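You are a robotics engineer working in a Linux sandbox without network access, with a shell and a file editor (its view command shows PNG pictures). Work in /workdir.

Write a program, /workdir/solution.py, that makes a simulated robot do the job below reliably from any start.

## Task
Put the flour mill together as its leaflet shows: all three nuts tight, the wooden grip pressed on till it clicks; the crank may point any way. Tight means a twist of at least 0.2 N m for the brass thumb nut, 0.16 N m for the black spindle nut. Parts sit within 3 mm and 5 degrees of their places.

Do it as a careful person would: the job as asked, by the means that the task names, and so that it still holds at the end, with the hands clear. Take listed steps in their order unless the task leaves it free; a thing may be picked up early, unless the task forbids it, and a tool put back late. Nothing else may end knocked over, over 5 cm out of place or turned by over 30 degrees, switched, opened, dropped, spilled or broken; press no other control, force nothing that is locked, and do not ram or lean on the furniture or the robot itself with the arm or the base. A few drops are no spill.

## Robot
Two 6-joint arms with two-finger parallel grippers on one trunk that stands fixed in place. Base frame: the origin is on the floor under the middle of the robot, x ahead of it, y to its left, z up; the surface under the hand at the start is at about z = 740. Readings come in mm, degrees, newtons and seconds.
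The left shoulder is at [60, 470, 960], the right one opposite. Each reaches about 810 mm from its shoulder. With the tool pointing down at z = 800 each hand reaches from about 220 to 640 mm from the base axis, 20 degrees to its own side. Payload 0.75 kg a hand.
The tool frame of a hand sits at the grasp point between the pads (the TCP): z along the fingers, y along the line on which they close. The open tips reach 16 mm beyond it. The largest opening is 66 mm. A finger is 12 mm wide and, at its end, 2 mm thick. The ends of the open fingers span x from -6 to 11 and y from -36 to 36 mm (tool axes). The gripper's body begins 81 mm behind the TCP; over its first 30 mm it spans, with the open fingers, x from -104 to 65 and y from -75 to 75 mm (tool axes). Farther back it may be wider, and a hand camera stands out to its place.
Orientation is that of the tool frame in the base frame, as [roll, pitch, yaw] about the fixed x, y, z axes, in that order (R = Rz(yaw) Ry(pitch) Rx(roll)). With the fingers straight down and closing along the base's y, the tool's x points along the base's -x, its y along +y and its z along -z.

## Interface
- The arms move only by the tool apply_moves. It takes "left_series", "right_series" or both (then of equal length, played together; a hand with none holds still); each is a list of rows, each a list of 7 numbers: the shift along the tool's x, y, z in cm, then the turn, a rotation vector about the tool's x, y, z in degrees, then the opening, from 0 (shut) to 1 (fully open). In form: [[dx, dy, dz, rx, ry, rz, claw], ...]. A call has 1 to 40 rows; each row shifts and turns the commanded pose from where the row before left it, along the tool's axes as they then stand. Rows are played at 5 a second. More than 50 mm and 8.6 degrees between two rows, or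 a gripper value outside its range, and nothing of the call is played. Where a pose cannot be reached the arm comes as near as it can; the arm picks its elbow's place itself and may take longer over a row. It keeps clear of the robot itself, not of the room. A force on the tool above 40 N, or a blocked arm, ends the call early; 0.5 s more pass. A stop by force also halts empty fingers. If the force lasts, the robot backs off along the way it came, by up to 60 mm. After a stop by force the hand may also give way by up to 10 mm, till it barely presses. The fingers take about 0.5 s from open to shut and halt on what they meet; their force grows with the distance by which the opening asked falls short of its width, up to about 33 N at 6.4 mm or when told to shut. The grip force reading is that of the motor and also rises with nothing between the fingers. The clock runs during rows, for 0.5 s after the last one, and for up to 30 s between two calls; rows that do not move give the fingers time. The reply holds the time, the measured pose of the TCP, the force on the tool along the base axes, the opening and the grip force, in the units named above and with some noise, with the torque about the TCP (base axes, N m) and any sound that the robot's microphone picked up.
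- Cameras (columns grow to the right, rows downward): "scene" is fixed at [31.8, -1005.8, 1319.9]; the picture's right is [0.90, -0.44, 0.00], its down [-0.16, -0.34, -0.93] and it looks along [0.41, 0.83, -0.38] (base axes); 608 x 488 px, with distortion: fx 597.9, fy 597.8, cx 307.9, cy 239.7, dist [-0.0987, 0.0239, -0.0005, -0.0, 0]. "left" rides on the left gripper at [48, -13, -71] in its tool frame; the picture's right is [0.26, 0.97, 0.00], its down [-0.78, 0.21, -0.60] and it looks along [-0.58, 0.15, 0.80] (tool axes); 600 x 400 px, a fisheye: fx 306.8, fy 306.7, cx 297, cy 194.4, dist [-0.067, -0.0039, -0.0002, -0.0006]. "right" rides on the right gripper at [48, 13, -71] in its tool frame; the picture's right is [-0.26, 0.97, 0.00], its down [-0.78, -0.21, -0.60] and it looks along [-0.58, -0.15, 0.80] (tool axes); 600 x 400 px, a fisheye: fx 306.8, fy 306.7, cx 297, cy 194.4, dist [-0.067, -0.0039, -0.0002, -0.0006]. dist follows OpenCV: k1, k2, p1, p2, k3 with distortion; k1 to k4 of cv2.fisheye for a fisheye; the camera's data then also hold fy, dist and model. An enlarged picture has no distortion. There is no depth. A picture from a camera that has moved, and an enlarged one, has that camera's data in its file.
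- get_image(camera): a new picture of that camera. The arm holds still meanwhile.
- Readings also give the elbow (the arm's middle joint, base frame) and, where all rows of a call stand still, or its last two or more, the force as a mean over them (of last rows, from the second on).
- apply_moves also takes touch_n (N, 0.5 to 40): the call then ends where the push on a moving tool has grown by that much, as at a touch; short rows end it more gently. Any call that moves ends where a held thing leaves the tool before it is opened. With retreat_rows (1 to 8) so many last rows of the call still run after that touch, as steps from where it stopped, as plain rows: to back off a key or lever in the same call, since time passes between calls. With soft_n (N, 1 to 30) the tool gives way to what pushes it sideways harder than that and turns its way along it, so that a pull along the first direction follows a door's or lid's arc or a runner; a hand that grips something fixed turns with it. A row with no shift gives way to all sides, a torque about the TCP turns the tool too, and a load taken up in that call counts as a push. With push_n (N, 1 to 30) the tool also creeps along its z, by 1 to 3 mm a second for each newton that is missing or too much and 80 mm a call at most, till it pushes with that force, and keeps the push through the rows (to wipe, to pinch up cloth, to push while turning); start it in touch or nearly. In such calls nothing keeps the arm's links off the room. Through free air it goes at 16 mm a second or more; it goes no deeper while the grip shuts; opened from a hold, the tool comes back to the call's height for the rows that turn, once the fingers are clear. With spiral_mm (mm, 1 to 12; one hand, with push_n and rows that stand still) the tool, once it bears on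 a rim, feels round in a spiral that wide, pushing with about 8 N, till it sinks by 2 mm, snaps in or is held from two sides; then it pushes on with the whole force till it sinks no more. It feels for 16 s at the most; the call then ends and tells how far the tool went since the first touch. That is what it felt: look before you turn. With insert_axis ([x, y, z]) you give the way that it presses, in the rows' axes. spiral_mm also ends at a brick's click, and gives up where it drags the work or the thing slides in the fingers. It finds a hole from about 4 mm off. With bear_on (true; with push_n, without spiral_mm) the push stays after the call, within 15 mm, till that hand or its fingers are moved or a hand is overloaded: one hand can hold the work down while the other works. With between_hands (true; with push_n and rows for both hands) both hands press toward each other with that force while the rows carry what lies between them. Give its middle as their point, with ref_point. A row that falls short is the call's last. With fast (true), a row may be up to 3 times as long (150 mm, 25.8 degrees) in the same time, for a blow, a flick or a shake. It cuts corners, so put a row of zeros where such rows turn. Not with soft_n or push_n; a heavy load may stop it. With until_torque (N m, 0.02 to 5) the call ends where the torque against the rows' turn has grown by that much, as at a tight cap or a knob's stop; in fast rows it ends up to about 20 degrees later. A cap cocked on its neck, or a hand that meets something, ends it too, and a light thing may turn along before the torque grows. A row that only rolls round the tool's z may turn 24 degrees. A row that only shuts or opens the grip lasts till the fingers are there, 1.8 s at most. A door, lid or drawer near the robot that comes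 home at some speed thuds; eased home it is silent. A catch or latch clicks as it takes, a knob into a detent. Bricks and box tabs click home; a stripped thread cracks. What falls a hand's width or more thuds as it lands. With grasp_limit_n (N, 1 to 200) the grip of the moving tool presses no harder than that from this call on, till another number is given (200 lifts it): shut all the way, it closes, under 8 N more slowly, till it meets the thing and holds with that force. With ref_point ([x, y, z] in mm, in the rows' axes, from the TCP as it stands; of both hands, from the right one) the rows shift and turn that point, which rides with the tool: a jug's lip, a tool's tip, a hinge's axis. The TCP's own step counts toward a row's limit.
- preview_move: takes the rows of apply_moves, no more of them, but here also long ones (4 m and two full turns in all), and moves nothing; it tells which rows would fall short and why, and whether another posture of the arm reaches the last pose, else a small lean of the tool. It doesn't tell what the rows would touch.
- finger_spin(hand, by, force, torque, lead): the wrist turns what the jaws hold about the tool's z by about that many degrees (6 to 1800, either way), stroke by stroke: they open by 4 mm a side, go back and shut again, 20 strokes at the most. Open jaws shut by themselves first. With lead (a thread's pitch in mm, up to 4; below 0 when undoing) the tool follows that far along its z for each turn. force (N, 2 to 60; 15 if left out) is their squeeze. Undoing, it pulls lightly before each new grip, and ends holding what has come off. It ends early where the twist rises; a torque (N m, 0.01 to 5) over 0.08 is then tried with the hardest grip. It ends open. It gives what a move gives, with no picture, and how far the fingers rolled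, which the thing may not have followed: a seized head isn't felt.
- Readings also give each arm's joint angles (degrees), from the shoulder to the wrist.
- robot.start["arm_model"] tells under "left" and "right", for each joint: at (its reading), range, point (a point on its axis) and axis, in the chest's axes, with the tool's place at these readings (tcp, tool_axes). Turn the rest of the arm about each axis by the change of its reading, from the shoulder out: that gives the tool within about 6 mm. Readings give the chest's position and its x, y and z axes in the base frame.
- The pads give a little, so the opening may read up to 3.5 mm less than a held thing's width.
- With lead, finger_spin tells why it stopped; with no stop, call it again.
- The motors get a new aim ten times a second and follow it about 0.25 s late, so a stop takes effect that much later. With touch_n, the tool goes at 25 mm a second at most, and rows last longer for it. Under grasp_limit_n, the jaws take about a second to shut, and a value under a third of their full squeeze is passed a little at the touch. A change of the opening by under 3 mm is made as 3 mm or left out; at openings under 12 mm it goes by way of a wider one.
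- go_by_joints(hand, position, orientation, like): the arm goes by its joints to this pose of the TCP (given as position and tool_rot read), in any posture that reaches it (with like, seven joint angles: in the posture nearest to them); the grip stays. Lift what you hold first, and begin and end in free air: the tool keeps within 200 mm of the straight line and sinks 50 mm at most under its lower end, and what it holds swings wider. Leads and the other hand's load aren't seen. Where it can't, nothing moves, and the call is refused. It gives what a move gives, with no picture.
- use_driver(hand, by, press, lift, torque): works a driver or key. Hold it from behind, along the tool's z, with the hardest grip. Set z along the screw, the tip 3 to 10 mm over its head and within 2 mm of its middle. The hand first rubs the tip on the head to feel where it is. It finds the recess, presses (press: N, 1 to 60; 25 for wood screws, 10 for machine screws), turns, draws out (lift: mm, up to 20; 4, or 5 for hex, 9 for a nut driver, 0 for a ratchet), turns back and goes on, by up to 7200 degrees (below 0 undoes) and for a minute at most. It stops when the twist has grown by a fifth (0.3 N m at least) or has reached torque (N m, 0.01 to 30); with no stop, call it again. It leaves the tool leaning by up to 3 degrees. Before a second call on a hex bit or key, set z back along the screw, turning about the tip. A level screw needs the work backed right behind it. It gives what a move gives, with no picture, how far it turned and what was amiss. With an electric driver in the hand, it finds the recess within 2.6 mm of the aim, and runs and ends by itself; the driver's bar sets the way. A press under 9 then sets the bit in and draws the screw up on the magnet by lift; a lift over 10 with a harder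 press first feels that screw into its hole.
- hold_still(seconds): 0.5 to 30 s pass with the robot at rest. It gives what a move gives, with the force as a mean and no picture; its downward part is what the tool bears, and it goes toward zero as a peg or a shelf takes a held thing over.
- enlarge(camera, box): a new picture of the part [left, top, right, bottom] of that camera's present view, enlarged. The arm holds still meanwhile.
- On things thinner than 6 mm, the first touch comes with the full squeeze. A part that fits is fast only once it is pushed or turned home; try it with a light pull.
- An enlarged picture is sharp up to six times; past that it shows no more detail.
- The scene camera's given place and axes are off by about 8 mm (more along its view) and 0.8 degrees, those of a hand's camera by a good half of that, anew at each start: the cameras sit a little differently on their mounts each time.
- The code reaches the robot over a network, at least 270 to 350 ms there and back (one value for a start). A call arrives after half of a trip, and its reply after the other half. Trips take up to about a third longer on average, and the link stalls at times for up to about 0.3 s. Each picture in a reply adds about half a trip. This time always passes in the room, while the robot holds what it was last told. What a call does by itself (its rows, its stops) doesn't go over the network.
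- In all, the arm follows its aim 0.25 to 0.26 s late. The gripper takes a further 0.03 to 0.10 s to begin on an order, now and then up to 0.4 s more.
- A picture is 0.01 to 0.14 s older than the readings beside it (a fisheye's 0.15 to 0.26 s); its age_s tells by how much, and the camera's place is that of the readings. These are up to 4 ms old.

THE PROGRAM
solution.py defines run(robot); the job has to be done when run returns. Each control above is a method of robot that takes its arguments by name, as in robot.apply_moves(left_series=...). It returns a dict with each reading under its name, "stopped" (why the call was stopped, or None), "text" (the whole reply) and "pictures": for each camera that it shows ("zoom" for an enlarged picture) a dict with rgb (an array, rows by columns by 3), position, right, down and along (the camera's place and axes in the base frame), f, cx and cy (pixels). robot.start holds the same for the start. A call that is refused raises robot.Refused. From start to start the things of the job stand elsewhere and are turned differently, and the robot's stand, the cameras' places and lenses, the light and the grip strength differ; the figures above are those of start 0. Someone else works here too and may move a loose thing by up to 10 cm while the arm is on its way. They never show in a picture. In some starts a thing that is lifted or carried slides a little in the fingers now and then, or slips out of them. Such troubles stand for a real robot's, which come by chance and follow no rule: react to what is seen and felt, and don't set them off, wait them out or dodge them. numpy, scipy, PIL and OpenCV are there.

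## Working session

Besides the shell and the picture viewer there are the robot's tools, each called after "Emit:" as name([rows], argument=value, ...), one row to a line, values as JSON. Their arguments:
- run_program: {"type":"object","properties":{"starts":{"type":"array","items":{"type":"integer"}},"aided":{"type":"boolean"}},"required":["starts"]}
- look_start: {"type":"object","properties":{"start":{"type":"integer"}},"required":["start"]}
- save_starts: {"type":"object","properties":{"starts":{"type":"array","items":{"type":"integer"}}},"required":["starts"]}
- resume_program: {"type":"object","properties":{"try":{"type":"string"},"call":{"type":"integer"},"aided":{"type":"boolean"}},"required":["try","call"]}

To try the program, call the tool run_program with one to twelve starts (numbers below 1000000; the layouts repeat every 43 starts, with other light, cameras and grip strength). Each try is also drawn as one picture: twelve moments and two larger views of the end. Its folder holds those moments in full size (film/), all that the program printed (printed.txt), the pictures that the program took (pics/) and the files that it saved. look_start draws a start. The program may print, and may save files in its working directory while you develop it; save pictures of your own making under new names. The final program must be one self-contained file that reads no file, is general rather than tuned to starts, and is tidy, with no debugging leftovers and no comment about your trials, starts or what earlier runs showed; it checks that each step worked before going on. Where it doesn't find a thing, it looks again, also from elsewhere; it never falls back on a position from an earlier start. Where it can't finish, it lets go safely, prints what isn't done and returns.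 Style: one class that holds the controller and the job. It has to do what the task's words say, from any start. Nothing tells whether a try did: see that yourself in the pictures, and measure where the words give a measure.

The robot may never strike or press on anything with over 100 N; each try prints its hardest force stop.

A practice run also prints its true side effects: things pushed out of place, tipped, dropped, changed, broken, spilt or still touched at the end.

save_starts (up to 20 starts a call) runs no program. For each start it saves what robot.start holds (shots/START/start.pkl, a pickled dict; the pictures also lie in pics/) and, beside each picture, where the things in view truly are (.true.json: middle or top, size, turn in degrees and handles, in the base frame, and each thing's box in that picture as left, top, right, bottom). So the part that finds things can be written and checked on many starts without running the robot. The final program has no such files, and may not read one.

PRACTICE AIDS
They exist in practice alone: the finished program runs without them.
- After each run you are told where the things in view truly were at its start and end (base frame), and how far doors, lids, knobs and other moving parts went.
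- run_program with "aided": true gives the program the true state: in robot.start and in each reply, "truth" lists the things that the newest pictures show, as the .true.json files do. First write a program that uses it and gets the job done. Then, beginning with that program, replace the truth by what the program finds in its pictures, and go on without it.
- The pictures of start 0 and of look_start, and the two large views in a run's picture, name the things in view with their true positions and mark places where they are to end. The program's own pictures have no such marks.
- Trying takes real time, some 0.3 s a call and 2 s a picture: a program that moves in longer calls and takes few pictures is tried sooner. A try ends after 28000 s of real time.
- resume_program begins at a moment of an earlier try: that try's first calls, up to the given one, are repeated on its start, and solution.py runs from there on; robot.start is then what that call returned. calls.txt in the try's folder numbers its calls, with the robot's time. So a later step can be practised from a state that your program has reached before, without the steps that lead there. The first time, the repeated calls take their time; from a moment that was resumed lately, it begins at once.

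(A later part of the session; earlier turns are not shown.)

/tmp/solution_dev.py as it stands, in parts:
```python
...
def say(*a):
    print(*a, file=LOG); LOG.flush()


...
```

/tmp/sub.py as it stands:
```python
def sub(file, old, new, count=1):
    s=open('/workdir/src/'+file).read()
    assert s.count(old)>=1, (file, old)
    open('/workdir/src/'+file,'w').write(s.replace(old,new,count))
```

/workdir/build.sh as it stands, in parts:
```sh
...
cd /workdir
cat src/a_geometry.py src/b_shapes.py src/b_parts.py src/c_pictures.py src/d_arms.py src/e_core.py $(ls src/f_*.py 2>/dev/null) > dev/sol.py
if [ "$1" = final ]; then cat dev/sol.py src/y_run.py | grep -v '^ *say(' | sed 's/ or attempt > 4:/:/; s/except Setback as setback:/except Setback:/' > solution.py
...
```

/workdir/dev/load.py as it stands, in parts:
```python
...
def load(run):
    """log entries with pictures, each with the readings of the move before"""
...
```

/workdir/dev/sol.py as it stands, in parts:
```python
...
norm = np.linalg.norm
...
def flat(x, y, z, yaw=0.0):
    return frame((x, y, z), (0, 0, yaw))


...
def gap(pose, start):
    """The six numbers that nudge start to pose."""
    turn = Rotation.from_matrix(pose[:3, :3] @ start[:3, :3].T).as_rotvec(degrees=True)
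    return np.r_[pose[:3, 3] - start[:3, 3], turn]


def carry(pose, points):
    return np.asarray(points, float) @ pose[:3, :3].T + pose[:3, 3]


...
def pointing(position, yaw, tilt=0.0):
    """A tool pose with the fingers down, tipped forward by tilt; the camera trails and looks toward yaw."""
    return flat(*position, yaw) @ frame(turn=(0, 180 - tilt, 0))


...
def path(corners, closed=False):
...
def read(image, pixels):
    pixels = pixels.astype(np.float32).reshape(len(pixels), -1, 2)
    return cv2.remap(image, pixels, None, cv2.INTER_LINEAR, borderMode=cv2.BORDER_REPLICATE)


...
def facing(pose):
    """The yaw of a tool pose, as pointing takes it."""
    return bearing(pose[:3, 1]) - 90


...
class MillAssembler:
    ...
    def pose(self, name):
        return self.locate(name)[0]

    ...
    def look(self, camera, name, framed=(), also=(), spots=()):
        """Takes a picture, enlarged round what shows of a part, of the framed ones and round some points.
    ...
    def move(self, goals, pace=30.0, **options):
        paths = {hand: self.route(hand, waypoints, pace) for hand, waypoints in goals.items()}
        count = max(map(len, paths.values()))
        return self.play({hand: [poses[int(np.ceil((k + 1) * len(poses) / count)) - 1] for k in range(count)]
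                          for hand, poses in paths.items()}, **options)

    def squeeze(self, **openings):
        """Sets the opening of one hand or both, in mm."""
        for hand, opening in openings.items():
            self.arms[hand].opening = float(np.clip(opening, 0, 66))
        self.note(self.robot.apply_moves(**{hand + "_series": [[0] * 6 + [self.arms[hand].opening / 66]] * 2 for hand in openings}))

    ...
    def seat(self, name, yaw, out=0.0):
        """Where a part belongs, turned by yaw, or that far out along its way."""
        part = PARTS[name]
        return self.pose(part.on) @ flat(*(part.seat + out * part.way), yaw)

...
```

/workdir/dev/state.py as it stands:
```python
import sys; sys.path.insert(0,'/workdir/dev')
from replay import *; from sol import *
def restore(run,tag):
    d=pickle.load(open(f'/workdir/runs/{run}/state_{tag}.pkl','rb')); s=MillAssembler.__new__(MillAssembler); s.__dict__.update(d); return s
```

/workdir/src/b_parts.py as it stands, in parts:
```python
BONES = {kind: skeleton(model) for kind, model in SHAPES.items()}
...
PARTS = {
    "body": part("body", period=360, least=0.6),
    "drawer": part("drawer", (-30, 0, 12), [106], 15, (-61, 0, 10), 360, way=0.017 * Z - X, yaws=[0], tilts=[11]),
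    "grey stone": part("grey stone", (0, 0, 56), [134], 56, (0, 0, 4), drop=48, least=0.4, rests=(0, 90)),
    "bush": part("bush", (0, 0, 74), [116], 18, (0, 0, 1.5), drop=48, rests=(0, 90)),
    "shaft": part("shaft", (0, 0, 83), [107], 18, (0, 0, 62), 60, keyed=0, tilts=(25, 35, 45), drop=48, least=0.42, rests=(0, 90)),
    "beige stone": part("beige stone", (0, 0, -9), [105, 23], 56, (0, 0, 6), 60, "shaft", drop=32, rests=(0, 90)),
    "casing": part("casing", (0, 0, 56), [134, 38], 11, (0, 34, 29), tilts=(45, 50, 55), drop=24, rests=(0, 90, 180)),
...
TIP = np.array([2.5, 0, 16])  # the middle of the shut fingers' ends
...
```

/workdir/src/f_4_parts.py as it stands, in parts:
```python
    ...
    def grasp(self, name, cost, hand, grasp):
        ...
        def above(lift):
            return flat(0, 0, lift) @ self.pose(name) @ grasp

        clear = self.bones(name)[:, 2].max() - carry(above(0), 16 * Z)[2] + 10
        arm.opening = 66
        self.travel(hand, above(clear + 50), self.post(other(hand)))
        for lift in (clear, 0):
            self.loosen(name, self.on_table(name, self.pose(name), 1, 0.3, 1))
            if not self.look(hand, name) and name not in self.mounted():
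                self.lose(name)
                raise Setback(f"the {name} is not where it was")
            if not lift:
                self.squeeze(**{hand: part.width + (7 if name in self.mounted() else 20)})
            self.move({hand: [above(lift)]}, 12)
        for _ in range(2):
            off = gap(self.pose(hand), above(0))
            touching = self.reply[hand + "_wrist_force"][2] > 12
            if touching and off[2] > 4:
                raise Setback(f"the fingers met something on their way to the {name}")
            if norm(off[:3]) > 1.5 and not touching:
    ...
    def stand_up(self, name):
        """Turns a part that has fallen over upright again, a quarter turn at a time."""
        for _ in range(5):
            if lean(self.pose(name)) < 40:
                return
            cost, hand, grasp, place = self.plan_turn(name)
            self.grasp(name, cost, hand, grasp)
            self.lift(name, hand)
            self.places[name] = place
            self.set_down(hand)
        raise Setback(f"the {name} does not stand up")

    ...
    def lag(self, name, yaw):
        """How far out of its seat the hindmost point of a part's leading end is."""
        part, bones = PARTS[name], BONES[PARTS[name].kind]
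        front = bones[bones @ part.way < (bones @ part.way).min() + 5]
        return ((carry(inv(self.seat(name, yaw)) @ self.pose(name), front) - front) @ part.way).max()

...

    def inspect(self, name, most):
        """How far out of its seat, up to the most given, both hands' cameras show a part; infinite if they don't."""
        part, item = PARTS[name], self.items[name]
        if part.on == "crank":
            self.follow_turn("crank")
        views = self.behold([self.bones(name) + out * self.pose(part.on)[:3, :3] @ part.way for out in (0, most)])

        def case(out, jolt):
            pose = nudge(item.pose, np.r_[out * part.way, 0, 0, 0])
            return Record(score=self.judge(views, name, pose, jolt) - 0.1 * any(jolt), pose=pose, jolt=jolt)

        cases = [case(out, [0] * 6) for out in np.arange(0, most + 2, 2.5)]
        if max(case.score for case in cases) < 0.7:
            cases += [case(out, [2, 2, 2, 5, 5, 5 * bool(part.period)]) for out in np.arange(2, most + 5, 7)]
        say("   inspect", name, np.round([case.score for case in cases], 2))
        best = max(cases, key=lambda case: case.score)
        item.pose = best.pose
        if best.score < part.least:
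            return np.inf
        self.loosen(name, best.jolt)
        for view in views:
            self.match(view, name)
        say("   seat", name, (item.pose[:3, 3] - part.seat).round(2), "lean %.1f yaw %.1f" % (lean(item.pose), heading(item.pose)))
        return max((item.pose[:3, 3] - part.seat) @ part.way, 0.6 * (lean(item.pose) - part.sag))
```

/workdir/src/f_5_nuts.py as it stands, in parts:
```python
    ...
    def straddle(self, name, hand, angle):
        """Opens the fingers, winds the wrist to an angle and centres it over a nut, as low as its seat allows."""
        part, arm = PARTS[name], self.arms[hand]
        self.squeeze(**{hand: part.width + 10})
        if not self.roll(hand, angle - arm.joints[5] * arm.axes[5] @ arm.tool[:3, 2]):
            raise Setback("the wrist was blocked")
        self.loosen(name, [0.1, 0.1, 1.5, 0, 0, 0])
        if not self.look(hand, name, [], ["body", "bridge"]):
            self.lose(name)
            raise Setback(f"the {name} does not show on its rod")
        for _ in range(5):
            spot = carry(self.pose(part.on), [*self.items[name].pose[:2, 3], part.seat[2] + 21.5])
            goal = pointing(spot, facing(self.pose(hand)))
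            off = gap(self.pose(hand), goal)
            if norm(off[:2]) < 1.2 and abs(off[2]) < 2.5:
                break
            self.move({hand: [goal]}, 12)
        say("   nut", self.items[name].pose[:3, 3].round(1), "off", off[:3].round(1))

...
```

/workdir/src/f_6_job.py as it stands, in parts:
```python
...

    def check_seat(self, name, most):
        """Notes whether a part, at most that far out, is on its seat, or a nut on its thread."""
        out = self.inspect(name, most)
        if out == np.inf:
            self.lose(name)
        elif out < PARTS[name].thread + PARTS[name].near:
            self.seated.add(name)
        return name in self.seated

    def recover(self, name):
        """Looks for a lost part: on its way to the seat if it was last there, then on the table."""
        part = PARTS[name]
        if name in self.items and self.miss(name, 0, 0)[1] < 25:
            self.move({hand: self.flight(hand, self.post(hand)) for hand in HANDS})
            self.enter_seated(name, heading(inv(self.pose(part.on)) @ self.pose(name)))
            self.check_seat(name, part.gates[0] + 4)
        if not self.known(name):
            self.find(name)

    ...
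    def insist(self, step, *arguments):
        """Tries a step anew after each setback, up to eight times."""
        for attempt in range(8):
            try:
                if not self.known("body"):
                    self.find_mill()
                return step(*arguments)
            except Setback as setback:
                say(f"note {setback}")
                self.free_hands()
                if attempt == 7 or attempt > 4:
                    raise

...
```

```bash
cd /workdir && for s in 7 8 9 10 11 12; do echo == $s; grep -E "^note|^checkpoint" runs/042_start$s/log.txt | tr '\n' ';' | cut -c1-1200; echo; done
```

```text
== 7
note missing [];checkpoint survey call 63;checkpoint body call 106;checkpoint drawer call 156;note the grey stone is not where it was;checkpoint grey stone call 200;checkpoint bush call 229;checkpoint shaft call 259;checkpoint beige stone call 292;checkpoint casing call 336;checkpoint hopper call 385;checkpoint pillar 1 call 414;checkpoint pillar 2 call 445;checkpoint bridge call 502;checkpoint thumb nut 1 call 616;checkpoint thumb nut 2 call 728;checkpoint crank call 776;checkpoint spindle nut call 868;checkpoint grip call 923;

== 8
note missing [];checkpoint survey call 61;checkpoint body call 89;checkpoint drawer call 136;checkpoint grey stone call 165;checkpoint bush call 198;checkpoint shaft call 230;checkpoint beige stone call 262;checkpoint casing call 302;checkpoint hopper call 345;checkpoint pillar 1 call 384;checkpoint pillar 2 call 419;checkpoint bridge call 467;checkpoint thumb nut 1 call 570;checkpoint thumb nut 2 call 689;note the crank slipped out;checkpoint crank call 754;checkpoint spindle nut call 845;note the grip slid in the fingers;checkpoint grip call 920;

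== 9
note survey drawer [ 518. -151.  768.] off by 19;note survey pillar 2 [ 690. -273.  788.] off by 15;note missing [];checkpoint survey call 60;checkpoint body call 89;checkpoint drawer call 132;checkpoint grey stone call 162;checkpoint bush call 190;checkpoint shaft call 238;checkpoint beige stone call 268;note the casing slid in the fingers;checkpoint casing call 343;checkpoint hopper call 390;checkpoint pillar 1 call 418;checkpoint pillar 2 call 449;checkpoint bridge call 506;checkpoint thumb nut 1 call 624;note the wrist was blocked;note the thumb nut 2 does not show on its rod;note the thumb nut 2 is not where it was;note the thumb nut 2 is not where it was;note the thumb nut 2 is not where it was;note the thumb nut 2 is not where it was;

== 10
note survey drawer [ 514. -157.  768.] off by 14;note missing [];checkpoint survey call 59;checkpoint body call 101;note the drawer is not in its place;checkpoint drawer call 198;checkpoint grey stone call 225;checkpoint bush call 252;checkpoint shaft call 284;checkpoint beige stone call 317;checkpoint casing call 354;checkpoint hopper call 395;checkpoint pillar 1 call 427;checkpoint pillar 2 call 457;checkpoint bridge call 509;checkpoint thumb nut 1 call 619;checkpoint thumb nut 2 call 728;checkpoint crank call 793;checkpoint spindle nut call 892;checkpoint grip call 945;

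== 11
note survey drawer [ 520. -156.  769.] off by 20;note missing [];checkpoint survey call 57;checkpoint body call 86;note the drawer is not in its place;checkpoint drawer call 212;checkpoint grey stone call 241;checkpoint bush call 274;checkpoint shaft call 305;note the beige stone is not in its place;note the fingers missed the beige stone;note the beige stone cannot be taken where it is;note the beige stone cannot be taken where it is;note the beige stone cannot be taken where it is;note the beige stone cannot be taken where it is;

== 12
note survey grip [ 509. -235.  758.] off by 99;note missing [];checkpoint survey call 74;checkpoint body call 103;checkpoint drawer call 154;checkpoint grey stone call 185;checkpoint bush call 217;checkpoint shaft call 252;checkpoint beige stone call 286;checkpoint casing call 327;checkpoint hopper call 374;checkpoint pillar 1 call 406;checkpoint pillar 2 call 440;checkpoint bridge call 505;checkpoint thumb nut 1 call 630;checkpoint thumb nut 2 call 739;note the crank slid in the fingers;checkpoint crank call 846;note the spindle nut does not show on its rod;checkpoint spindle nut call 959;note the grip is not where it was;checkpoint grip call 1027;
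```

```bash
cd /workdir && awk '/checkpoint thumb nut 1/{f=1} f' runs/042_start9/log.txt | awk '/> tighten/{g=1} g' | grep -v "v[0-9][0-9][0-9] " | head -60 | cut -c1-150
```

```text
> tighten #651 t1332 thumb nut 2
   #652 right to [353. -30. 946.] err [-1.4  0.7 -6.6 -0.9  0.4  0.4] F [0. 1. 2.] w 35.7
   #652 left  to [174. 164. 978.] err [-1.1  0.6  0.8  0.   0.3  0.3] F [ 3. -6.  2.] w 66.0
   #653 squeeze {'right': 36} [(35.7, 0.0)]
   #654 roll -151 -> -149.65504547468674 [352.1 -29.3 934.6] F [2. 3. 2.] w 35.7 0.0
   #656 right to [353. -30. 906.] err [-0.3  1.3  1.7 -0.2 -0.1  0.1] F [4. 5. 2.] w 35.7
   #657 right to [353. -30. 906.] err [-0.4 -0.9 -2.6  0.   0.2  0.1] F [ 7. 11.  0.] w 35.7
   #658 right to [353. -30. 906.] err [-0.4 -0.9 -1.4 -0.1  0.2 -0. ] F [-1. -1. -4.] w 35.7
   nut [ -0.1 -64.  154. ] off [-0.4 -0.9 -1.4]
   #659 squeeze {'right': 22.5} [(24.9, 12.3)]
   #660 roll 300 -> 149.60190618633862 [353.1 -30.7 910.4] F [-0.  1. -0.] w 24.9 11.9
   #661 squeeze {'right': 36} [(35.7, 0.1)]
   #662 roll -300 -> -149.7393987229773 [354.6 -30.  910.9] F [4. 7. 0.] w 35.7 0.1
   #664 right to [353. -30. 906.] err [ 0.3  1.1 -1.7 -0.2  0.2 -0.1] F [-2. -1.  1.] w 35.7
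   nut [  0.6 -64.7 153.2] off [ 0.3  1.1 -1.7]
   #665 squeeze {'right': 22.5} [(24.9, 12.5)]
   #666 roll 300 -> 149.25474652001793 [352.6 -29.8 903.3] F [1. 1. 2.] w 24.9 12.2
   #667 squeeze {'right': 36} [(35.7, 0.0)]
   #668 roll -300 -> -147.6029567162498 [379.1 -46.  902.7] F [12.  4.  1.] w 35.7 0.0
   #670 right to [353. -31. 906.] err [-3.8  0.2  0.6 -0.7  0.2  2.2] F [12.  7. -2.] w 36.6
   #671 right to [353. -31. 906.] err [-4.1  0.3  0.7 -0.3  0.3  0.2] F [10.  4. -0.] w 36.9
   #672 right to [353. -31. 906.] err [-3.   1.3  0.6  0.   0.2  0.1] F [ 0. -7.  0.] w 36.9
   #673 right to [353. -31. 906.] err [ 0.6  2.6  0.3  0.9 -0.3  0.3] F [8. 2. 4.] w 36.6
   #674 right to [353. -31. 906.] err [-1.8  0.8  0.2  0.2  0.   0.1] F [ 0. -6. -2.] w 36.3
   nut [  0.5 -64.7 152.4] off [0.6 2.6 0.3]
   #675 squeeze {'right': 22.5} [(24.9, 12.8)]
   #676 roll 300 -> 151.63026444097352 [351.5 -35.9 905.9] F [ 3. -4.  2.] w 24.6 11.8
   #677 squeeze {'right': 36} [(35.7, 0.1)]
   #678 apply_moves stopped in row 8 (right hand): the arm was blocked (hand on something outside); the commanded pose is now the measured one stopped
   #678 roll -302 -> 18.342314864192844 [330.5 -21.9 907.9] F [ 1.  2. -0.] w 35.7 0.1
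! Setback in tighten the wrist was blocked
note the wrist was blocked
   #679 right to [331. -22. 908.] err [-0.   0.1  0.   0.   0.  -0. ] F [-2. -2. -0.] w 35.7
   #680 squeeze {'right': 42.7} [(42.6, 0.1)]
   #681 right to [330. -22. 948.] err [-0.4 -0.8  1.1  0.1 -0.1  0. ] F [ 0. -1. -4.] w 42.6
   #682 squeeze {'right': 66} [(65.7, 0.2)]
> tighten #682 t1396 thumb nut 2
   #683 right to [353. -31. 947.] err [-2.1  1.4  2.7  0.3 -0.1 -0.1] F [-0.  1.  4.] w 35.7
   #683 left  to [174. 163. 978.] err [ 1.  -1.5 -3.8  0.6  0.3  0.4] F [-0.  4. -1.] w 66.0
   #684 squeeze {'right': 36} [(35.7, 0.2)]
   #685 roll -152 -> -149.89028974598423 [351.4 -30.5 945. ] F [-4. -6. -1.] w 35.7 0.0
! Setback in tighten the thumb nut 2 does not show on its rod
note the thumb nut 2 does not show on its rod
   #687 right to [351. -32. 944.] err [ 0.8  1.5  0.6 -0.  -0.1 -0. ] F [-6. -8. -2.] w 35.7
   #688 squeeze {'right': 42.7} [(42.6, 0.1)]
   #689 right to [352. -30. 984.] err [ 0.1 -0.1 -1.  -0.   0.1 -0. ] F [-5. -9. -4.] w 42.6
   #690 squeeze {'right': 66} [(65.7, 0.2)]
> recover #690 t1411 thumb nut 2
   #691 left  to [174. 163. 978.] err [-1.3 -0.4 -0.9  0.3  0.1 -0.3] F [ 2. -5. -0.] w 66.0
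   #691 right to [ 173. -166.  978.] err [-1.  -0.3  9.6  1.5 -0.5 -0.1] F [3. 6. 1.] w 65.7
> inspect #691 t1418 thumb nut 2 17
   inspect thumb nut 2 [0.19 0.22 0.19 0.26 0.29 0.28 0.23 0.17 0.35 0.38 0.35]
> find #693 t1418 thumb nut 2
> search #693 t1418
   #694 right to [ 211. -156.  990.] err [ 1.2  0.3 -5.6 -0.9  0.4  0.2] F [-4. -6. -2.] w 65.7
   #694 left  to [174. 163. 978.] err [-0.7 -0.7 -0.5 -0.3 -0.1 -0.1] F [ 1. -6.  1.] w 66.0
   guesses [('thumb nut', np.float64(0.82), 104, 305.0, -86.0, 759.0), ('thumb nut', np.float64(0.62), 104, 362.0, -81.0, 760.0), ('thumb nut', np.flo
   guesses [('thumb nut', np.float64(0.82), 104, 305.0, -86.0, 759.0), ('thumb nut', np.float64(0.62), 104, 362.0, -81.0, 760.0), ('thumb nut', np.flo
   guesses [('thumb nut', np.float64(0.82), 104, 305.0, -86.0, 759.0), ('thumb nut', np.float64(0.62), 104, 362.0, -81.0, 760.0), ('thumb nut', np.flo
> search #701 t1424 340
```

```bash
cd /workdir && for s in 7 8 10 12; do echo == $s; grep -E "^   nut |twists" runs/042_start$s/log.txt | awk '{printf "%s | ", $0}' | sed 's/   nut //g; s/  */ /g' | cut -c1-1800; echo; done
```

```text
== 7
[ -0.1 64.1 151.1] off [-0.5 0.6 -0.1] | [ -0.2 64.1 150.9] off [-0.4 0.5 -2.3] | [ -0.2 64. 150.1] off [-0.2 -0.9 -0.9] | [ -0.2 64. 149.3] off [ 0.6 -0.3 -0.4] | [ -0.2 63.8 148.4] off [ 0.1 0.9 -1. ] | [ -0.3 63.9 147.8] off [-0.1 -0.4 1.8] | [ -0.3 63.9 146.8] off [-0.6 0.6 -1.1] | [ -0.3 63.9 146. ] off [-0. -1. -0.9] | [ -0.3 64. 145.6] off [-0.5 0. 0.3] | twists [0.11 0.15 0.05 0.12 0.12 0.1 0.24 0.21 0.27 0.27 0.27 0.34] | [ 0.1 -64. 154.1] off [-0.2 0.6 -0.2] | [ -0.1 -63.8 150.1] off [ 0.6 0.2 -0.8] | [ -0.2 -63.8 149.1] off [0.3 0.7 1.9] | [ -0.3 -63.7 148.1] off [-0.4 1. -0.4] | [ -0.3 -63.7 147.4] off [ 0.7 -0.6 -1.4] | [ -0.3 -63.7 146.6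] off [1.1 0.3 1.1] | [ -0.3 -63.7 145.7] off [1.1 0.4 1.2] | [ -0.3 -63.7 144.9] off [-0.4 0.7 1.7] | [ -0.3 -64. 145.9] off [ 0.3 0.3 -0.7] | twists [0.16 0.27 0.29 0.25 0.27 0.21 0.23 0.17 0.15 0.19 0.02 0.07 0.01 0.16 0.18 0.26 0.31 0.34] | [ 0.3 0.4 187.9] off [ 1. 0.3 -0.8] | [ 0.3 0.4 186.5] off [-0.4 -0.6 0.2] | [ 0.3 0.4 185.5] off [-0.3 -1. -1.8] | [ 0.3 0.4 184.4] off [ 0.5 -1.1 -1.5] | [ 0.3 0.3 183.4] off [ 0.2 -0.3 -0.8] | [ 0.3 -0. 182.4] off [-0.5 -0.5 -2.1] | [ 0.3 -0. 181.4] off [-0.7 -0.2 -0.4] | [ 0.3 -0.1 180.4] off [-0.4 0.2 0.4] | [ 0.2 -0.1 179.2] off [-1. -0.4 -2.3] | twists [0.22 0.34] | 

== 8
[ -0.2 64.2 154.1] off [ 0.7 -0.3 0. ] | [ -0.1 64. 151.4] off [-0.3 -0.4 0.1] | [ -0.1 64. 150.6] off [-0.3 0.6 1.4] | [ -0.1 64. 149.8] off [ 0.1 0.3 -2.4] | [ -0.1 64. 148.9] off [ 0.3 -0. -1.2] | [ -0.1 64. 148. ] off [ 0.6 -0.6 -0.6] | [ -0.1 64. 147.2] off [ 0.4 -0.1 0.8] | [ -0.1 64. 146.4] off [ 0.5 -0.3 1.4] | [ 0.2 64. 146.2] off [-0.1 -0.1 -1.2] | twists [0.03 0.08 0.14 0.19 0.16 0.2 0.22 0.22 0.23 0.3 0.28 0.28 0.34] | [ -0.4 -64.8 153.5] off [-0.5 -0.2 0.1] | [ -0.4 -64.8 153.5] off [-0.2 -0.3 0.8] | [ 0.7 -65. 152.1] off [-0.6 0.6 -2.3] | [ 1.1 -65.2 152. ] off [-0.2 0.5 2.3] | [ 1.1 -65.3 152.8] off [0.3 0.2 1.4] | [ 1. -65.2 149.5] off [ 0.1 -0.6 1.9] | [ 1. -65.2 148.8] off [-0.5 0.1 0.5] | [ 0.9 -65.2 147.8] off [-0.5 0.8 0.7] | [ 0.9 -65.2 147.2] off [-0.6 -0.9 -0.3] | [ 0.7 -65.2 145.4] off [ 0.8 -0.1 0.6] | twists [0.18 0.19 0.11 0.12 0.08 0.08 0.05 0.09 0.11 0.18 0.23 0.21 0.24 0.31 0.29 0.29 0.31 0.35] | [ -0. -0.2 188.2] off [-1.1 0.5 -2.2] | [ 0.1 -0.2 187.2] off [-0.3 -0.4 -1.5] | [ 0.2 -0.2 186.2] off [ 0.1 -0. 1.1] | [ 0.3 -0.2 185.2] off [-0. -0.2 0. ] | [ 0.3 -0.2 184.2] off [ 0.7 -0.3 -0.5] | [ 0.3 -0.2 183.1] off [-0.8 -0.4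 2.2] | [ 0.4 -0.2 182.1] off [-0.2 -0.5 -0.9] | [ 0.4 -0.3 181.2] off [ 0.8 -0.6 -0.7] | [ 0.3 -0.2 179.6] off [ 0.4 -0.6 1.3] | twists [0.16 0.29] | 

== 10
[ 0. 64.3 151.1] off [-0.5 0.8 -0.8] | [ -0. 64.2 150.6] off [ 0.2 -0.5 1.3] | [ -0.1 64.2 149.8] off [ 0.4 0.7 -0.1] | [ -0.1 64.1 149. ] off [ 0.6 0.7 -0.6] | [ -0.1 64. 148.4] off [0.9 0.5 0.8] | [ -0.1 64. 147.6] off [-0.1 0.7 0.3] | [ -0.1 63.9 146.8] off [-1.1 -0.4 -2.3] | [ -0.2 63.9 146. ] off [0.7 0.6 0.2] | [ -0.1 63.8 145.4] off [0.3 0.6 1.4] | twists [ 0.11 0.18 0.16 0.17 0.08 0.12 -0. 0.03 0.12 0.12 0.28 0.24 0.26 0.33] | [ 0.8 -64.3 152.4] off [-0.3 0.5 0.7] | [ 0.7 -64.6 151. ] off [0.2 0.1 0.6] | [ 0.8 -65.1 151.4] off [-0.5 -0.4 -2.1] | [ 0.9 -65.2 150.6] off [-1. -0.5 -1.2] | [ 0.9 -65.3 150. ] off [ 0.5 -0.6 -0.6] | [ 0.9 -65.3 149.1] off [-0.1 -0.5 -1.2] | [ 0.9 -65.4 148.4] off [-0.9 -0.3 1.6] | [ 1. -65.3 147.6] off [0.2 0.9 0.2] | [ 0.7 -64.8 144.7] off [-0.2 -0.5 -1.8] | twists [0.13 0.1 0.07 0.06 0.08 0.08 0.21 0.27 0.23 0.37] | [ 0.4 -0.1 188. ] off [-1. -0.4 2.1] | [ 0.5 -0.2 186.8] off [-0.6 0.6 0.4] | [ 0.5 -0.3 185.7] off [-0.4 -0.4 1.8] | [ 0.6 -0.4 184.9] off [-0.9 -0.1 0.9] | [ 0.6 -0.4 183.9] off [-0.8 -0.9 1.8] | [ 0.6 -0.4 182.8] off [-0.2 0.2 -0.1] | [ 0.6 -0.4 181.8] off [-0.1 0.6 -1.9] | [ 0.6 -0.4 180.7] off [0.9 0.3 2. ] | [ 0.3 -0.4 179.8] off [-0.6 -0.7 -0.1] | twists [0.2 0.19 0.2 0.23 0.25 0.29] | 

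== 12
[ -0.5 63.8 152.5] off [ 0.5 -0.9 1.5] | [ -0.4 63.8 151.1] off [ 0.7 0.2 -1.7] | [ -0.3 63.8 150.3] off [ 0.4 1. -2.1] | [ -0.3 63.8 149.4] off [0.2 0.2 0.9] | [ -0.3 63.8 148.7] off [ 0. -1. 0.3] | [ -0.3 63.8 147.8] off [ 0.1 0.3 -0.6] | [ -0.3 63.8 147.1] off [-0.9 0.1 -1.5] | [ -0.4 63.8 146.2] off [ 0. -0.3 -0.4] | [ -0.3 63.7 145.8] off [-0.8 -0.9 -1.7] | twists [0.05 0.12 0.12 0.14 0.21 0.2 0.19 0.23 0.26 0.25 0.28 0.27 0.36] | [ 0.7 -63.8 153.4] off [ 0.5 -0.7 -1.7] | [ 0.6 -63.7 152.4] off [-1.2 1.7 0.4] | [ 1.5 -63.6 151.7] off [-1.1 0.2 0.8] | [ 1.6 -63.6 151.1] off [-0.9 0.1 1.9] | [ 1.7 -63.7 150.4] off [ 0.7 -0.6 -1.6] | [ 1.7 -63.7 149.6] off [-0.7 -1.8 -2.1] | [ 1.7 -63.7 148.5] off [ 0.2 -0.1 -0.4] | [ 1.7 -63.7 147.8] off [0.2 0.7 0.8] | [ 1.3 -64.3 145.1] off [ 0.7 -0.8 -2.3] | twists [0.06 0.12 0.2 0.19 0.27 0.31 0.34] | [ -0.4 -0.4 188.1] off [-0.8 -0.2 -1.1] | [ -0.2 -0.2 186.9] off [-0.7 -0.9 -0.2] | [ -0.2 -0.2 186. ] off [-0.1 0.5 -1.6] | [ -0.2 -0.1 184.9] off [-2.2 -1.1 2.2] | [ 0.1 0.1 184. ] off [-0.1 0.8 0.9] | [ 0.1 0.2 182.9] off [ 0.2 0.6 -0.3] | [ 0.2 0.2 181.9] off [ 0.5 -0.8 -0.6] | [ 0.2 0.2 180.8] off [0.7 0.8 0.8] | [ -0.1 -0.4 179.8] off [-1.2 -0.1 -0.4] | twists [0.21 0.28] | 
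```

```bash
cd /workdir && cat > /tmp/drift.py <<'E'
import pickle,numpy as np,sys
np.set_printoptions(precision=1,suppress=True,linewidth=200)
for s in (7,8,9,10,12):
    c,f=pickle.load(open(f'/workdir/runs/042_start{s}/tap.pkl','rb'))
    moves=[(n,kw,r) for n,kw,r in c if n=='apply_moves']
    out={'up':[], 'down':[], 'none':[]}
    last={'left':0,'right':0}
    for k,(n,kw,r) in enumerate(moves[1:],1):
        for h in ('left','right'):
            rows=np.array(kw.get(h+'_series',[[0]*7]))
            d=np.array(r[h+'_position'])-moves[k-1][2][h+'_position']
            if abs(rows[:,:3]).max()>1e-3: last[h]=-rows[:,2].sum()
            if 'until_torque' in kw and h+'_series' in kw and not r['stopped']:
                out['up' if last[h]>0.1 else 'down' if last[h]<-0.1 else 'none'].append(d[2]); last[h]=0
    print(s); 
    for k,v in out.items(): print('  ',k,np.array(v))
E
timeout 100 python3 /tmp/drift.py
```

```text
7
   up [-0.2 -0.4 -0.2 -0.5  1.2 -0.3 -0.6 -0.5 -0.4]
   down [-0.9 -0.9 -0.5 -1.  -0.9]
   none [-0.4 -0.4 -0.2 -0.5 -0.3 -0.8 -0.7]
8
   up [-0.4  0.9 -0.4  3.1 -0.2 -0.1 -0.5 -0.2 -0.8]
   down [-0.5 -1.  -1.  -0.3 -0.8 -1.3]
   none [-0.3 -0.4 -0.5 -0.5  0.2 -0.5  0.5]
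9
   up [-0.5 -0.1  2.5]
   down [-0.7 -0.3 -1.2]
   none [-0.4 -0.4 -0.6 -0.6]
10
   up [-0.2 -1.4 -0.4]
   down [-1.1 -1.3 -0.7  1.3 -0.9  0.4 -0.9 -0.3 -1.8 -0.9]
   none [ 0.7 -0.2 -0.5 -0.4 -0.5 -1.   1.1 -0.9]
12
   up [ 0.5  0.6  0.  -0.1  0.1  2.4 -1. ]
   down [-0.4 -0.6 -1.1 -1.8 -0.5 -1.  -0.6 -1.2]
   none [-0.3 -0.6 -0.5 -0.3 -0.2  0.5]
```

```bash
cd /workdir && rm -rf src_bak9 && cp -r src src_bak9 && cat /tmp/t_fall.py | head -40; grep -n "inspect drawer\|seat drawer\|est drawer" runs/042_start*/log.txt | cut -c1-220
```

```text
import sys,time; sys.path.insert(0,'/workdir/dev')
from state import *
def setup(run,tag,view):
    R=Run(run); s=restore(run,tag); p=R.picture(view)
    k=max(i for i in range(p['call']) if R.calls[i][0]=='apply_moves'); s.note(R.calls[k][2])
    hand=p['camera']; s.track(hand,camera_pose(p)@inv(s.arms[hand].mount))
    return s,hand,make_view(p,hand+' camera'),R
if __name__=='__main__':
  for run,tag,view,name in [('040_start9','dropshaft',72,'shaft'),('040_start9','dropshaft',74,'shaft'),('040_start7','dropshaft',None,'shaft'),('040_start8','dropshaft',None,'shaft')]:
    if view is None:
        L=open(f'/workdir/runs/{run}/log.txt').read().split('note dropped '+name)[1]
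        import re; view=int(re.search(r' v(\d+) ',L)[1])+1
    s,hand,wide,R=setup(run,tag,view); kind=PARTS[name].kind; s.fallen.add(kind)
    camera=s.pose(hand+' camera'); t=time.time()
    rest=flat(0,0,750)@resting(kind,90)@flat(0,0,0,30)
    poses=sweep(wide,SHAPES[kind],rest,360,camera,lambda p:np.ones(len(p),bool),s.screens(wide,None))
    print(run,view,len(poses),'%.1fs'%(time.time()-t))
    for pose in poses[:8]:
        g=s.trial(wide,kind,pose); B=carry(g.pose,BONES[kind])
        print('  ',carry(pose,48*Z).round(),'%.0f'%bearing(pose[:3,2]),'->',carry(g.pose,48*Z).round(),'%.0f %.2f'%(bearing(g.pose[:3,2]),g.score),[(t.kind) for t in s.things() if overlap(g,t)])
runs/042_start10/log.txt:176:   inspect drawer [ 0.32  0.28  0.17  0.13  0.05  0.1   0.11  0.11  0.11  0.12  0.09  0.09  0.1   0.1   0.09  0.04  0.05  0.05  0.05  0.06  0.07  0.09  0.11  0.1   0.11  0.11  0.13  0.14  0.1
runs/042_start10/log.txt:185:   inspect drawer [ 0.4   0.3   0.16  0.13  0.09  0.1   0.11  0.09  0.1   0.09  0.12  0.11  0.11  0.07  0.06  0.03  0.02  0.05  0.05  0.04  0.08  0.08  0.09  0.1   0.09  0.12  0.12  0.13  0.1
runs/042_start10/log.txt:189:   seat drawer [-108.11    0.54  -11.51] lean 0.5 yaw -3.2
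runs/042_start10/log.txt:237:   inspect drawer [0.86 0.83 0.64]
runs/042_start10/log.txt:240:   seat drawer [ 0.11 -0.97 -2.71] lean 0.2 yaw -0.3
runs/042_start10/log.txt:241:   est drawer [402.4  12.2 766.3] z 749.0..783.6 yaw -27.5 lean 0.2 true [([397.0, 5.0, 768.0], [751.0, 786.0], -28.0, 0)]
runs/042_start10/log.txt:267:   est drawer [286.3 -19.5 766.1] z 748.8..783.4 yaw -28.6 lean 0.2 true [([276.0, -34.0, 768.0], [751.0, 786.0], -29.0, 0)]
runs/042_start11/log.txt:200:   inspect drawer [0.42 0.29 0.26 0.49]
runs/042_start11/log.txt:208:   inspect drawer [0.39 0.34 0.3  0.2  0.16 0.33 0.45 0.46 0.64 0.79 0.79 0.64 0.41 0.36 0.25 0.15 0.11 0.09 0.09 0.1  0.08 0.1  0.11 0.09 0.11 0.09 0.08 0.09 0.08 0.08 0.08 0.08 0.07 0.07 0.
runs/042_start11/log.txt:212:   seat drawer [-23.62  -0.53  -0.08] lean 0.3 yaw -0.5
runs/042_start11/log.txt:257:   inspect drawer [0.87 0.75 0.54]
runs/042_start11/log.txt:260:   seat drawer [ 1.35 -0.78 -2.25] lean 0.2 yaw -0.2
runs/042_start11/log.txt:261:   est drawer [397.    9.1 767.6] z 750.2..784.9 yaw -29.1 lean 0.2 true [([384.0, -1.0, 768.0], [751.0, 786.0], -29.0, 0)]
runs/042_start11/log.txt:287:   est drawer [287.5 -23.  767.6] z 750.3..785.0 yaw -25.0 lean 0.2 true [([272.0, -42.0, 768.0], [751.0, 786.0], -25.0, 0)]
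runs/042_start12/log.txt:137:   inspect drawer [0.89 0.79 0.5 ]
runs/042_start12/log.txt:140:   seat drawer [ 1.02 -1.58 -1.94] lean 0.3 yaw -0.0
runs/042_start12/log.txt:141:   est drawer [390.2 -13.4 767.4] z 750.1..784.7 yaw -27.6 lean 0.3 true [([389.0, -23.0, 768.0], [751.0, 786.0], -27.0, 0)]
runs/042_start12/log.txt:167:   est drawer [287.1 -17.5 767.2] z 749.9..784.5 yaw -31.4 lean 0.3 true [([281.0, -32.0, 768.0], [751.0, 786.0], -31.0, 0)]
runs/042_start7/log.txt:160:   inspect drawer [0.9  0.8  0.57]
runs/042_start7/log.txt:163:   seat drawer [ 0.71 -1.05 -2.21] lean 0.5 yaw 0.2
runs/042_start7/log.txt:164:   est drawer [387.   -7.5 767. ] z 749.4..784.6 yaw -28.4 lean 0.6 true [([385.0, -13.0, 768.0], [751.0, 786.0], -28.0, 0)]
runs/042_start7/log.txt:188:   est drawer [289.  -19.  766.9] z 749.3..784.4 yaw -29.1 lean 0.5 true [([283.0, -29.0, 768.0], [751.0, 786.0], -30.0, 0)]
runs/042_start8/log.txt:131:   inspect drawer [0.83 0.76 0.44]
runs/042_start8/log.txt:134:   seat drawer [ 0.73 -1.82 -1.52] lean 1.3 yaw -1.2
runs/042_start8/log.txt:135:   est drawer [389.9 -14.2 767.9] z 749.9..785.9 yaw -29.1 lean 1.2 true [([385.0, -20.0, 768.0], [751.0, 786.0], -27.0, 0)]
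runs/042_start8/log.txt:159:   est drawer [291.9 -19.7 767.7] z 749.7..785.8 yaw -28.3 lean 1.3 true [([283.0, -33.0, 768.0], [751.0, 786.0], -27.0, 0)]
runs/042_start9/log.txt:129:   inspect drawer [0.85 0.83 0.66]
runs/042_start9/log.txt:132:   seat drawer [-0.15 -1.85 -1.56] lean 0.6 yaw 0.1
runs/042_start9/log.txt:133:   est drawer [383.8 -13.8 767.4] z 749.9..784.8 yaw -23.8 lean 0.7 true [([378.0, -25.0, 768.0], [751.0, 786.0], -24.0, 0)]
runs/042_start9/log.txt:159:   est drawer [285.4 -22.2 767.3] z 749.8..784.7 yaw -25.9 lean 0.7 true [([274.0, -39.0, 768.0], [751.0, 786.0], -27.0, 0)]
```

```bash
cd /workdir && cat > /tmp/e1.py <<'E'
import sys; sys.path.insert(0,'/tmp')
from sub import sub
# drawer way, beige threshold
sub('b_parts.py','way=0.017 * Z - X','way=0.026 * Z - X')
sub('b_parts.py','60, "shaft", drop=32, rests','60, "shaft", drop=32, least=0.4, rests')
# gate
sub('f_4_parts.py','''                self.look(hand, name)
                say("   gate", gate, "lag %.1f" % self.lag(name, yaw))
                if self.lag(name, yaw) < max(gate - 3, 3, PARTS[name].thread + 1.4):
''','''                felt = self.lag(name, yaw)
                self.look(hand, name)
                say("   gate", gate, "lag %.1f %.1f" % (felt, self.lag(name, yaw)))
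                if max(felt, self.lag(name, yaw)) < max(gate - 3, 3, PARTS[name].thread + 1.4):
''')
# inspect threshold
sub('f_4_parts.py','def inspect(self, name, most):','def inspect(self, name, most, least=0.38):')
sub('f_4_parts.py','if best.score < part.least:','if best.score < least:')
sub('f_6_job.py','def check_seat(self, name, most):','def check_seat(self, name, most, least=0.38):')
sub('f_6_job.py','out = self.inspect(name, most)','out = self.inspect(name, most, least)')
sub('f_6_job.py','self.check_seat(name, part.gates[0] + 4)','self.check_seat(name, part.gates[0] + 4, part.least)')
# nut strokes
sub('f_5_nuts.py','''        """Opens the fingers, winds the wrist to an angle and centres it over a nut, as low as its seat allows."""
        part, arm = PARTS[name], self.arms[hand]
        self.squeeze(**{hand: part.width + 10})
''','''        """Opens the fingers, winds the wrist to an angle and centres it over a nut, the fingertips half way down that."""
        part, arm, height = PARTS[name], self.arms[hand], BONES[PARTS[name].kind][:, 2].max()
        self.squeeze(**{hand: part.width + 10})
        room = (carry(self.pose(hand), TIP) - self.seat(name, 0)[:3, 3])[2]
        if room < 8:
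            self.move({hand: [flat(0, 0, 11 - room) @ self.pose(hand)]}, 12)
''')
sub('f_5_nuts.py','''        for _ in range(5):
            spot = carry(self.pose(part.on), [*self.items[name].pose[:2, 3], part.seat[2] + 21.5])
            goal = pointing(spot, facing(self.pose(hand)))
            off = gap(self.pose(hand), goal)
            if norm(off[:2]) < 1.2 and abs(off[2]) < 2.5:
                break
''','''        for attempt in range(8):
            x, y, z = self.items[name].pose[:3, 3]
            spot = carry(self.pose(part.on), [x, y, np.clip(z - part.seat[2], 0, part.thread) + part.seat[2] + height / 2 + TIP[2]])
            goal = pointing(spot, facing(self.pose(hand)))
            off = gap(self.pose(hand), goal)
            if norm(off[:2]) < 1.2 + 0.1 * attempt and abs(off[2]) < 2 + 0.15 * attempt:
                break
''')
E
python3 /tmp/e1.py && cat dev/state.py
```

```text
import sys; sys.path.insert(0,'/workdir/dev')
from replay import *; from sol import *
def restore(run,tag):
    d=pickle.load(open(f'/workdir/runs/{run}/state_{tag}.pkl','rb')); s=MillAssembler.__new__(MillAssembler); s.__dict__.update(d); return s
```

```bash
cd /workdir && diff -r src_bak9 src | head -90
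```

```text
diff -r src_bak9/b_parts.py src/b_parts.py
21c21
<     "drawer": part("drawer", (-30, 0, 12), [106], 15, (-61, 0, 10), 360, way=0.017 * Z - X, yaws=[0], tilts=[11]),
---
>     "drawer": part("drawer", (-30, 0, 12), [106], 15, (-61, 0, 10), 360, way=0.026 * Z - X, yaws=[0], tilts=[11]),
25c25
<     "beige stone": part("beige stone", (0, 0, -9), [105, 23], 56, (0, 0, 6), 60, "shaft", drop=32, rests=(0, 90)),
---
>     "beige stone": part("beige stone", (0, 0, -9), [105, 23], 56, (0, 0, 6), 60, "shaft", drop=32, least=0.4, rests=(0, 90)),
diff -r src_bak9/f_4_parts.py src/f_4_parts.py
182a183
>                 felt = self.lag(name, yaw)
184,185c185,186
<                 say("   gate", gate, "lag %.1f" % self.lag(name, yaw))
<                 if self.lag(name, yaw) < max(gate - 3, 3, PARTS[name].thread + 1.4):
---
>                 say("   gate", gate, "lag %.1f %.1f" % (felt, self.lag(name, yaw)))
>                 if max(felt, self.lag(name, yaw)) < max(gate - 3, 3, PARTS[name].thread + 1.4):
252c253
<     def inspect(self, name, most):
---
>     def inspect(self, name, most, least=0.38):
269c270
<         if best.score < part.least:
---
>         if best.score < least:
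diff -r src_bak9/f_5_nuts.py src/f_5_nuts.py
12,13c12,13
<         """Opens the fingers, winds the wrist to an angle and centres it over a nut, as low as its seat allows."""
<         part, arm = PARTS[name], self.arms[hand]
---
>         """Opens the fingers, winds the wrist to an angle and centres it over a nut, the fingertips half way down that."""
>         part, arm, height = PARTS[name], self.arms[hand], BONES[PARTS[name].kind][:, 2].max()
14a15,17
>         room = (carry(self.pose(hand), TIP) - self.seat(name, 0)[:3, 3])[2]
>         if room < 8:
>             self.move({hand: [flat(0, 0, 11 - room) @ self.pose(hand)]}, 12)
21,22c24,26
<         for _ in range(5):
<             spot = carry(self.pose(part.on), [*self.items[name].pose[:2, 3], part.seat[2] + 21.5])
---
>         for attempt in range(8):
>             x, y, z = self.items[name].pose[:3, 3]
>             spot = carry(self.pose(part.on), [x, y, np.clip(z - part.seat[2], 0, part.thread) + part.seat[2] + height / 2 + TIP[2]])
25c29
<             if norm(off[:2]) < 1.2 and abs(off[2]) < 2.5:
---
>             if norm(off[:2]) < 1.2 + 0.1 * attempt and abs(off[2]) < 2 + 0.15 * attempt:
diff -r src_bak9/f_6_job.py src/f_6_job.py
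4c4
<     def check_seat(self, name, most):
---
>     def check_seat(self, name, most, least=0.38):
6c6
<         out = self.inspect(name, most)
---
>         out = self.inspect(name, most, least)
19c19
<             self.check_seat(name, part.gates[0] + 4)
---
>             self.check_seat(name, part.gates[0] + 4, part.least)
```

```bash
cd /workdir && cat > /tmp/insp.py <<'E'
import re,glob,sys,collections
D=collections.defaultdict(list)
for f in sorted(sum([glob.glob(f'/workdir/runs/{r}_start*/log.txt') for r in sys.argv[1:]],[])):
    t=open(f).read()
    for m in re.finditer(r'   inspect ([a-z ]+?)(?: \d)? \[([^\]]*)\]',t):
        v=[float(x) for x in m[2].split()]
        D[m[1]].append('%.2f'%max(v)+('' if v.index(max(v))<1 else '@%d/%d'%(v.index(max(v)),len(v))))
for k,v in D.items(): print(k,' '.join(sorted(v)))
E
python3 /tmp/insp.py 039 042
```

```text
drawer 0.46@30/41 0.49@3/4 0.57@60/62 0.79@9/45 0.83 0.85 0.85 0.86 0.86 0.87 0.87 0.87 0.88 0.89 0.90
grey stone 0.66 0.66 0.67 0.67 0.67 0.67 0.68 0.68 0.68 0.68 0.71
bush 0.57 0.59 0.60 0.60 0.61 0.62 0.65 0.65 0.67 0.68 0.68
shaft 0.62 0.64 0.65 0.65 0.65 0.66 0.66 0.66 0.66 0.67 0.68
beige stone 0.49 0.50 0.50 0.52 0.53 0.53 0.53 0.54 0.54 0.55 0.56 0.56
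casing 0.72 0.73 0.73 0.74 0.75 0.75 0.75 0.77 0.77 0.78
hopper 0.81 0.81 0.82 0.82 0.82 0.83 0.83 0.84 0.84 0.85
pillar 0.72 0.75 0.77 0.77 0.78 0.79 0.79 0.81 0.82 0.83 0.86 0.87 0.87 0.87 0.88 0.88 0.88 0.89 0.90 0.90
bridge 0.05@2/4 0.25@22/26 0.78 0.80 0.80 0.81 0.81 0.81 0.82 0.82 0.83
thumb nut 0.38@9/11 0.57 0.60@4/6 0.61 0.61 0.62@4/6 0.63 0.63 0.64 0.64@2/8 0.65 0.65 0.65 0.65 0.65@2/7 0.65@2/9 0.65@2/9 0.65@3/7 0.65@3/7 0.66 0.66@3/9 0.67 0.67@3/8 0.69 0.69 0.69@2/7 0.69@2/8 0.70@2/6 0.70@2/8 0.70@3/6 0.70@3/7 0.70@3/8 0.71@3/5 0.71@3/5
crank 0.63@3/4 0.67@3/5 0.68@3/4 0.69@3/4 0.70@3/4 0.70@3/4 0.71@3/4
spindle nut 0.61@5/7 0.62@1/7 0.63 0.64@1/7 0.65@5/7 0.69@5/7 0.70 0.71@3/6 0.71@3/7 0.73@2/7 0.73@4/7 0.73@4/7 0.74@4/6 0.75@3/6 0.76@3/6
grip 0.51 0.52@3/5 0.53 0.53@3/5 0.57@1/5 0.59 0.60 0.60@1/4 0.60@1/4 0.61@1/5 0.62 0.62@1/5 0.65@1/5 0.68@1/5
```

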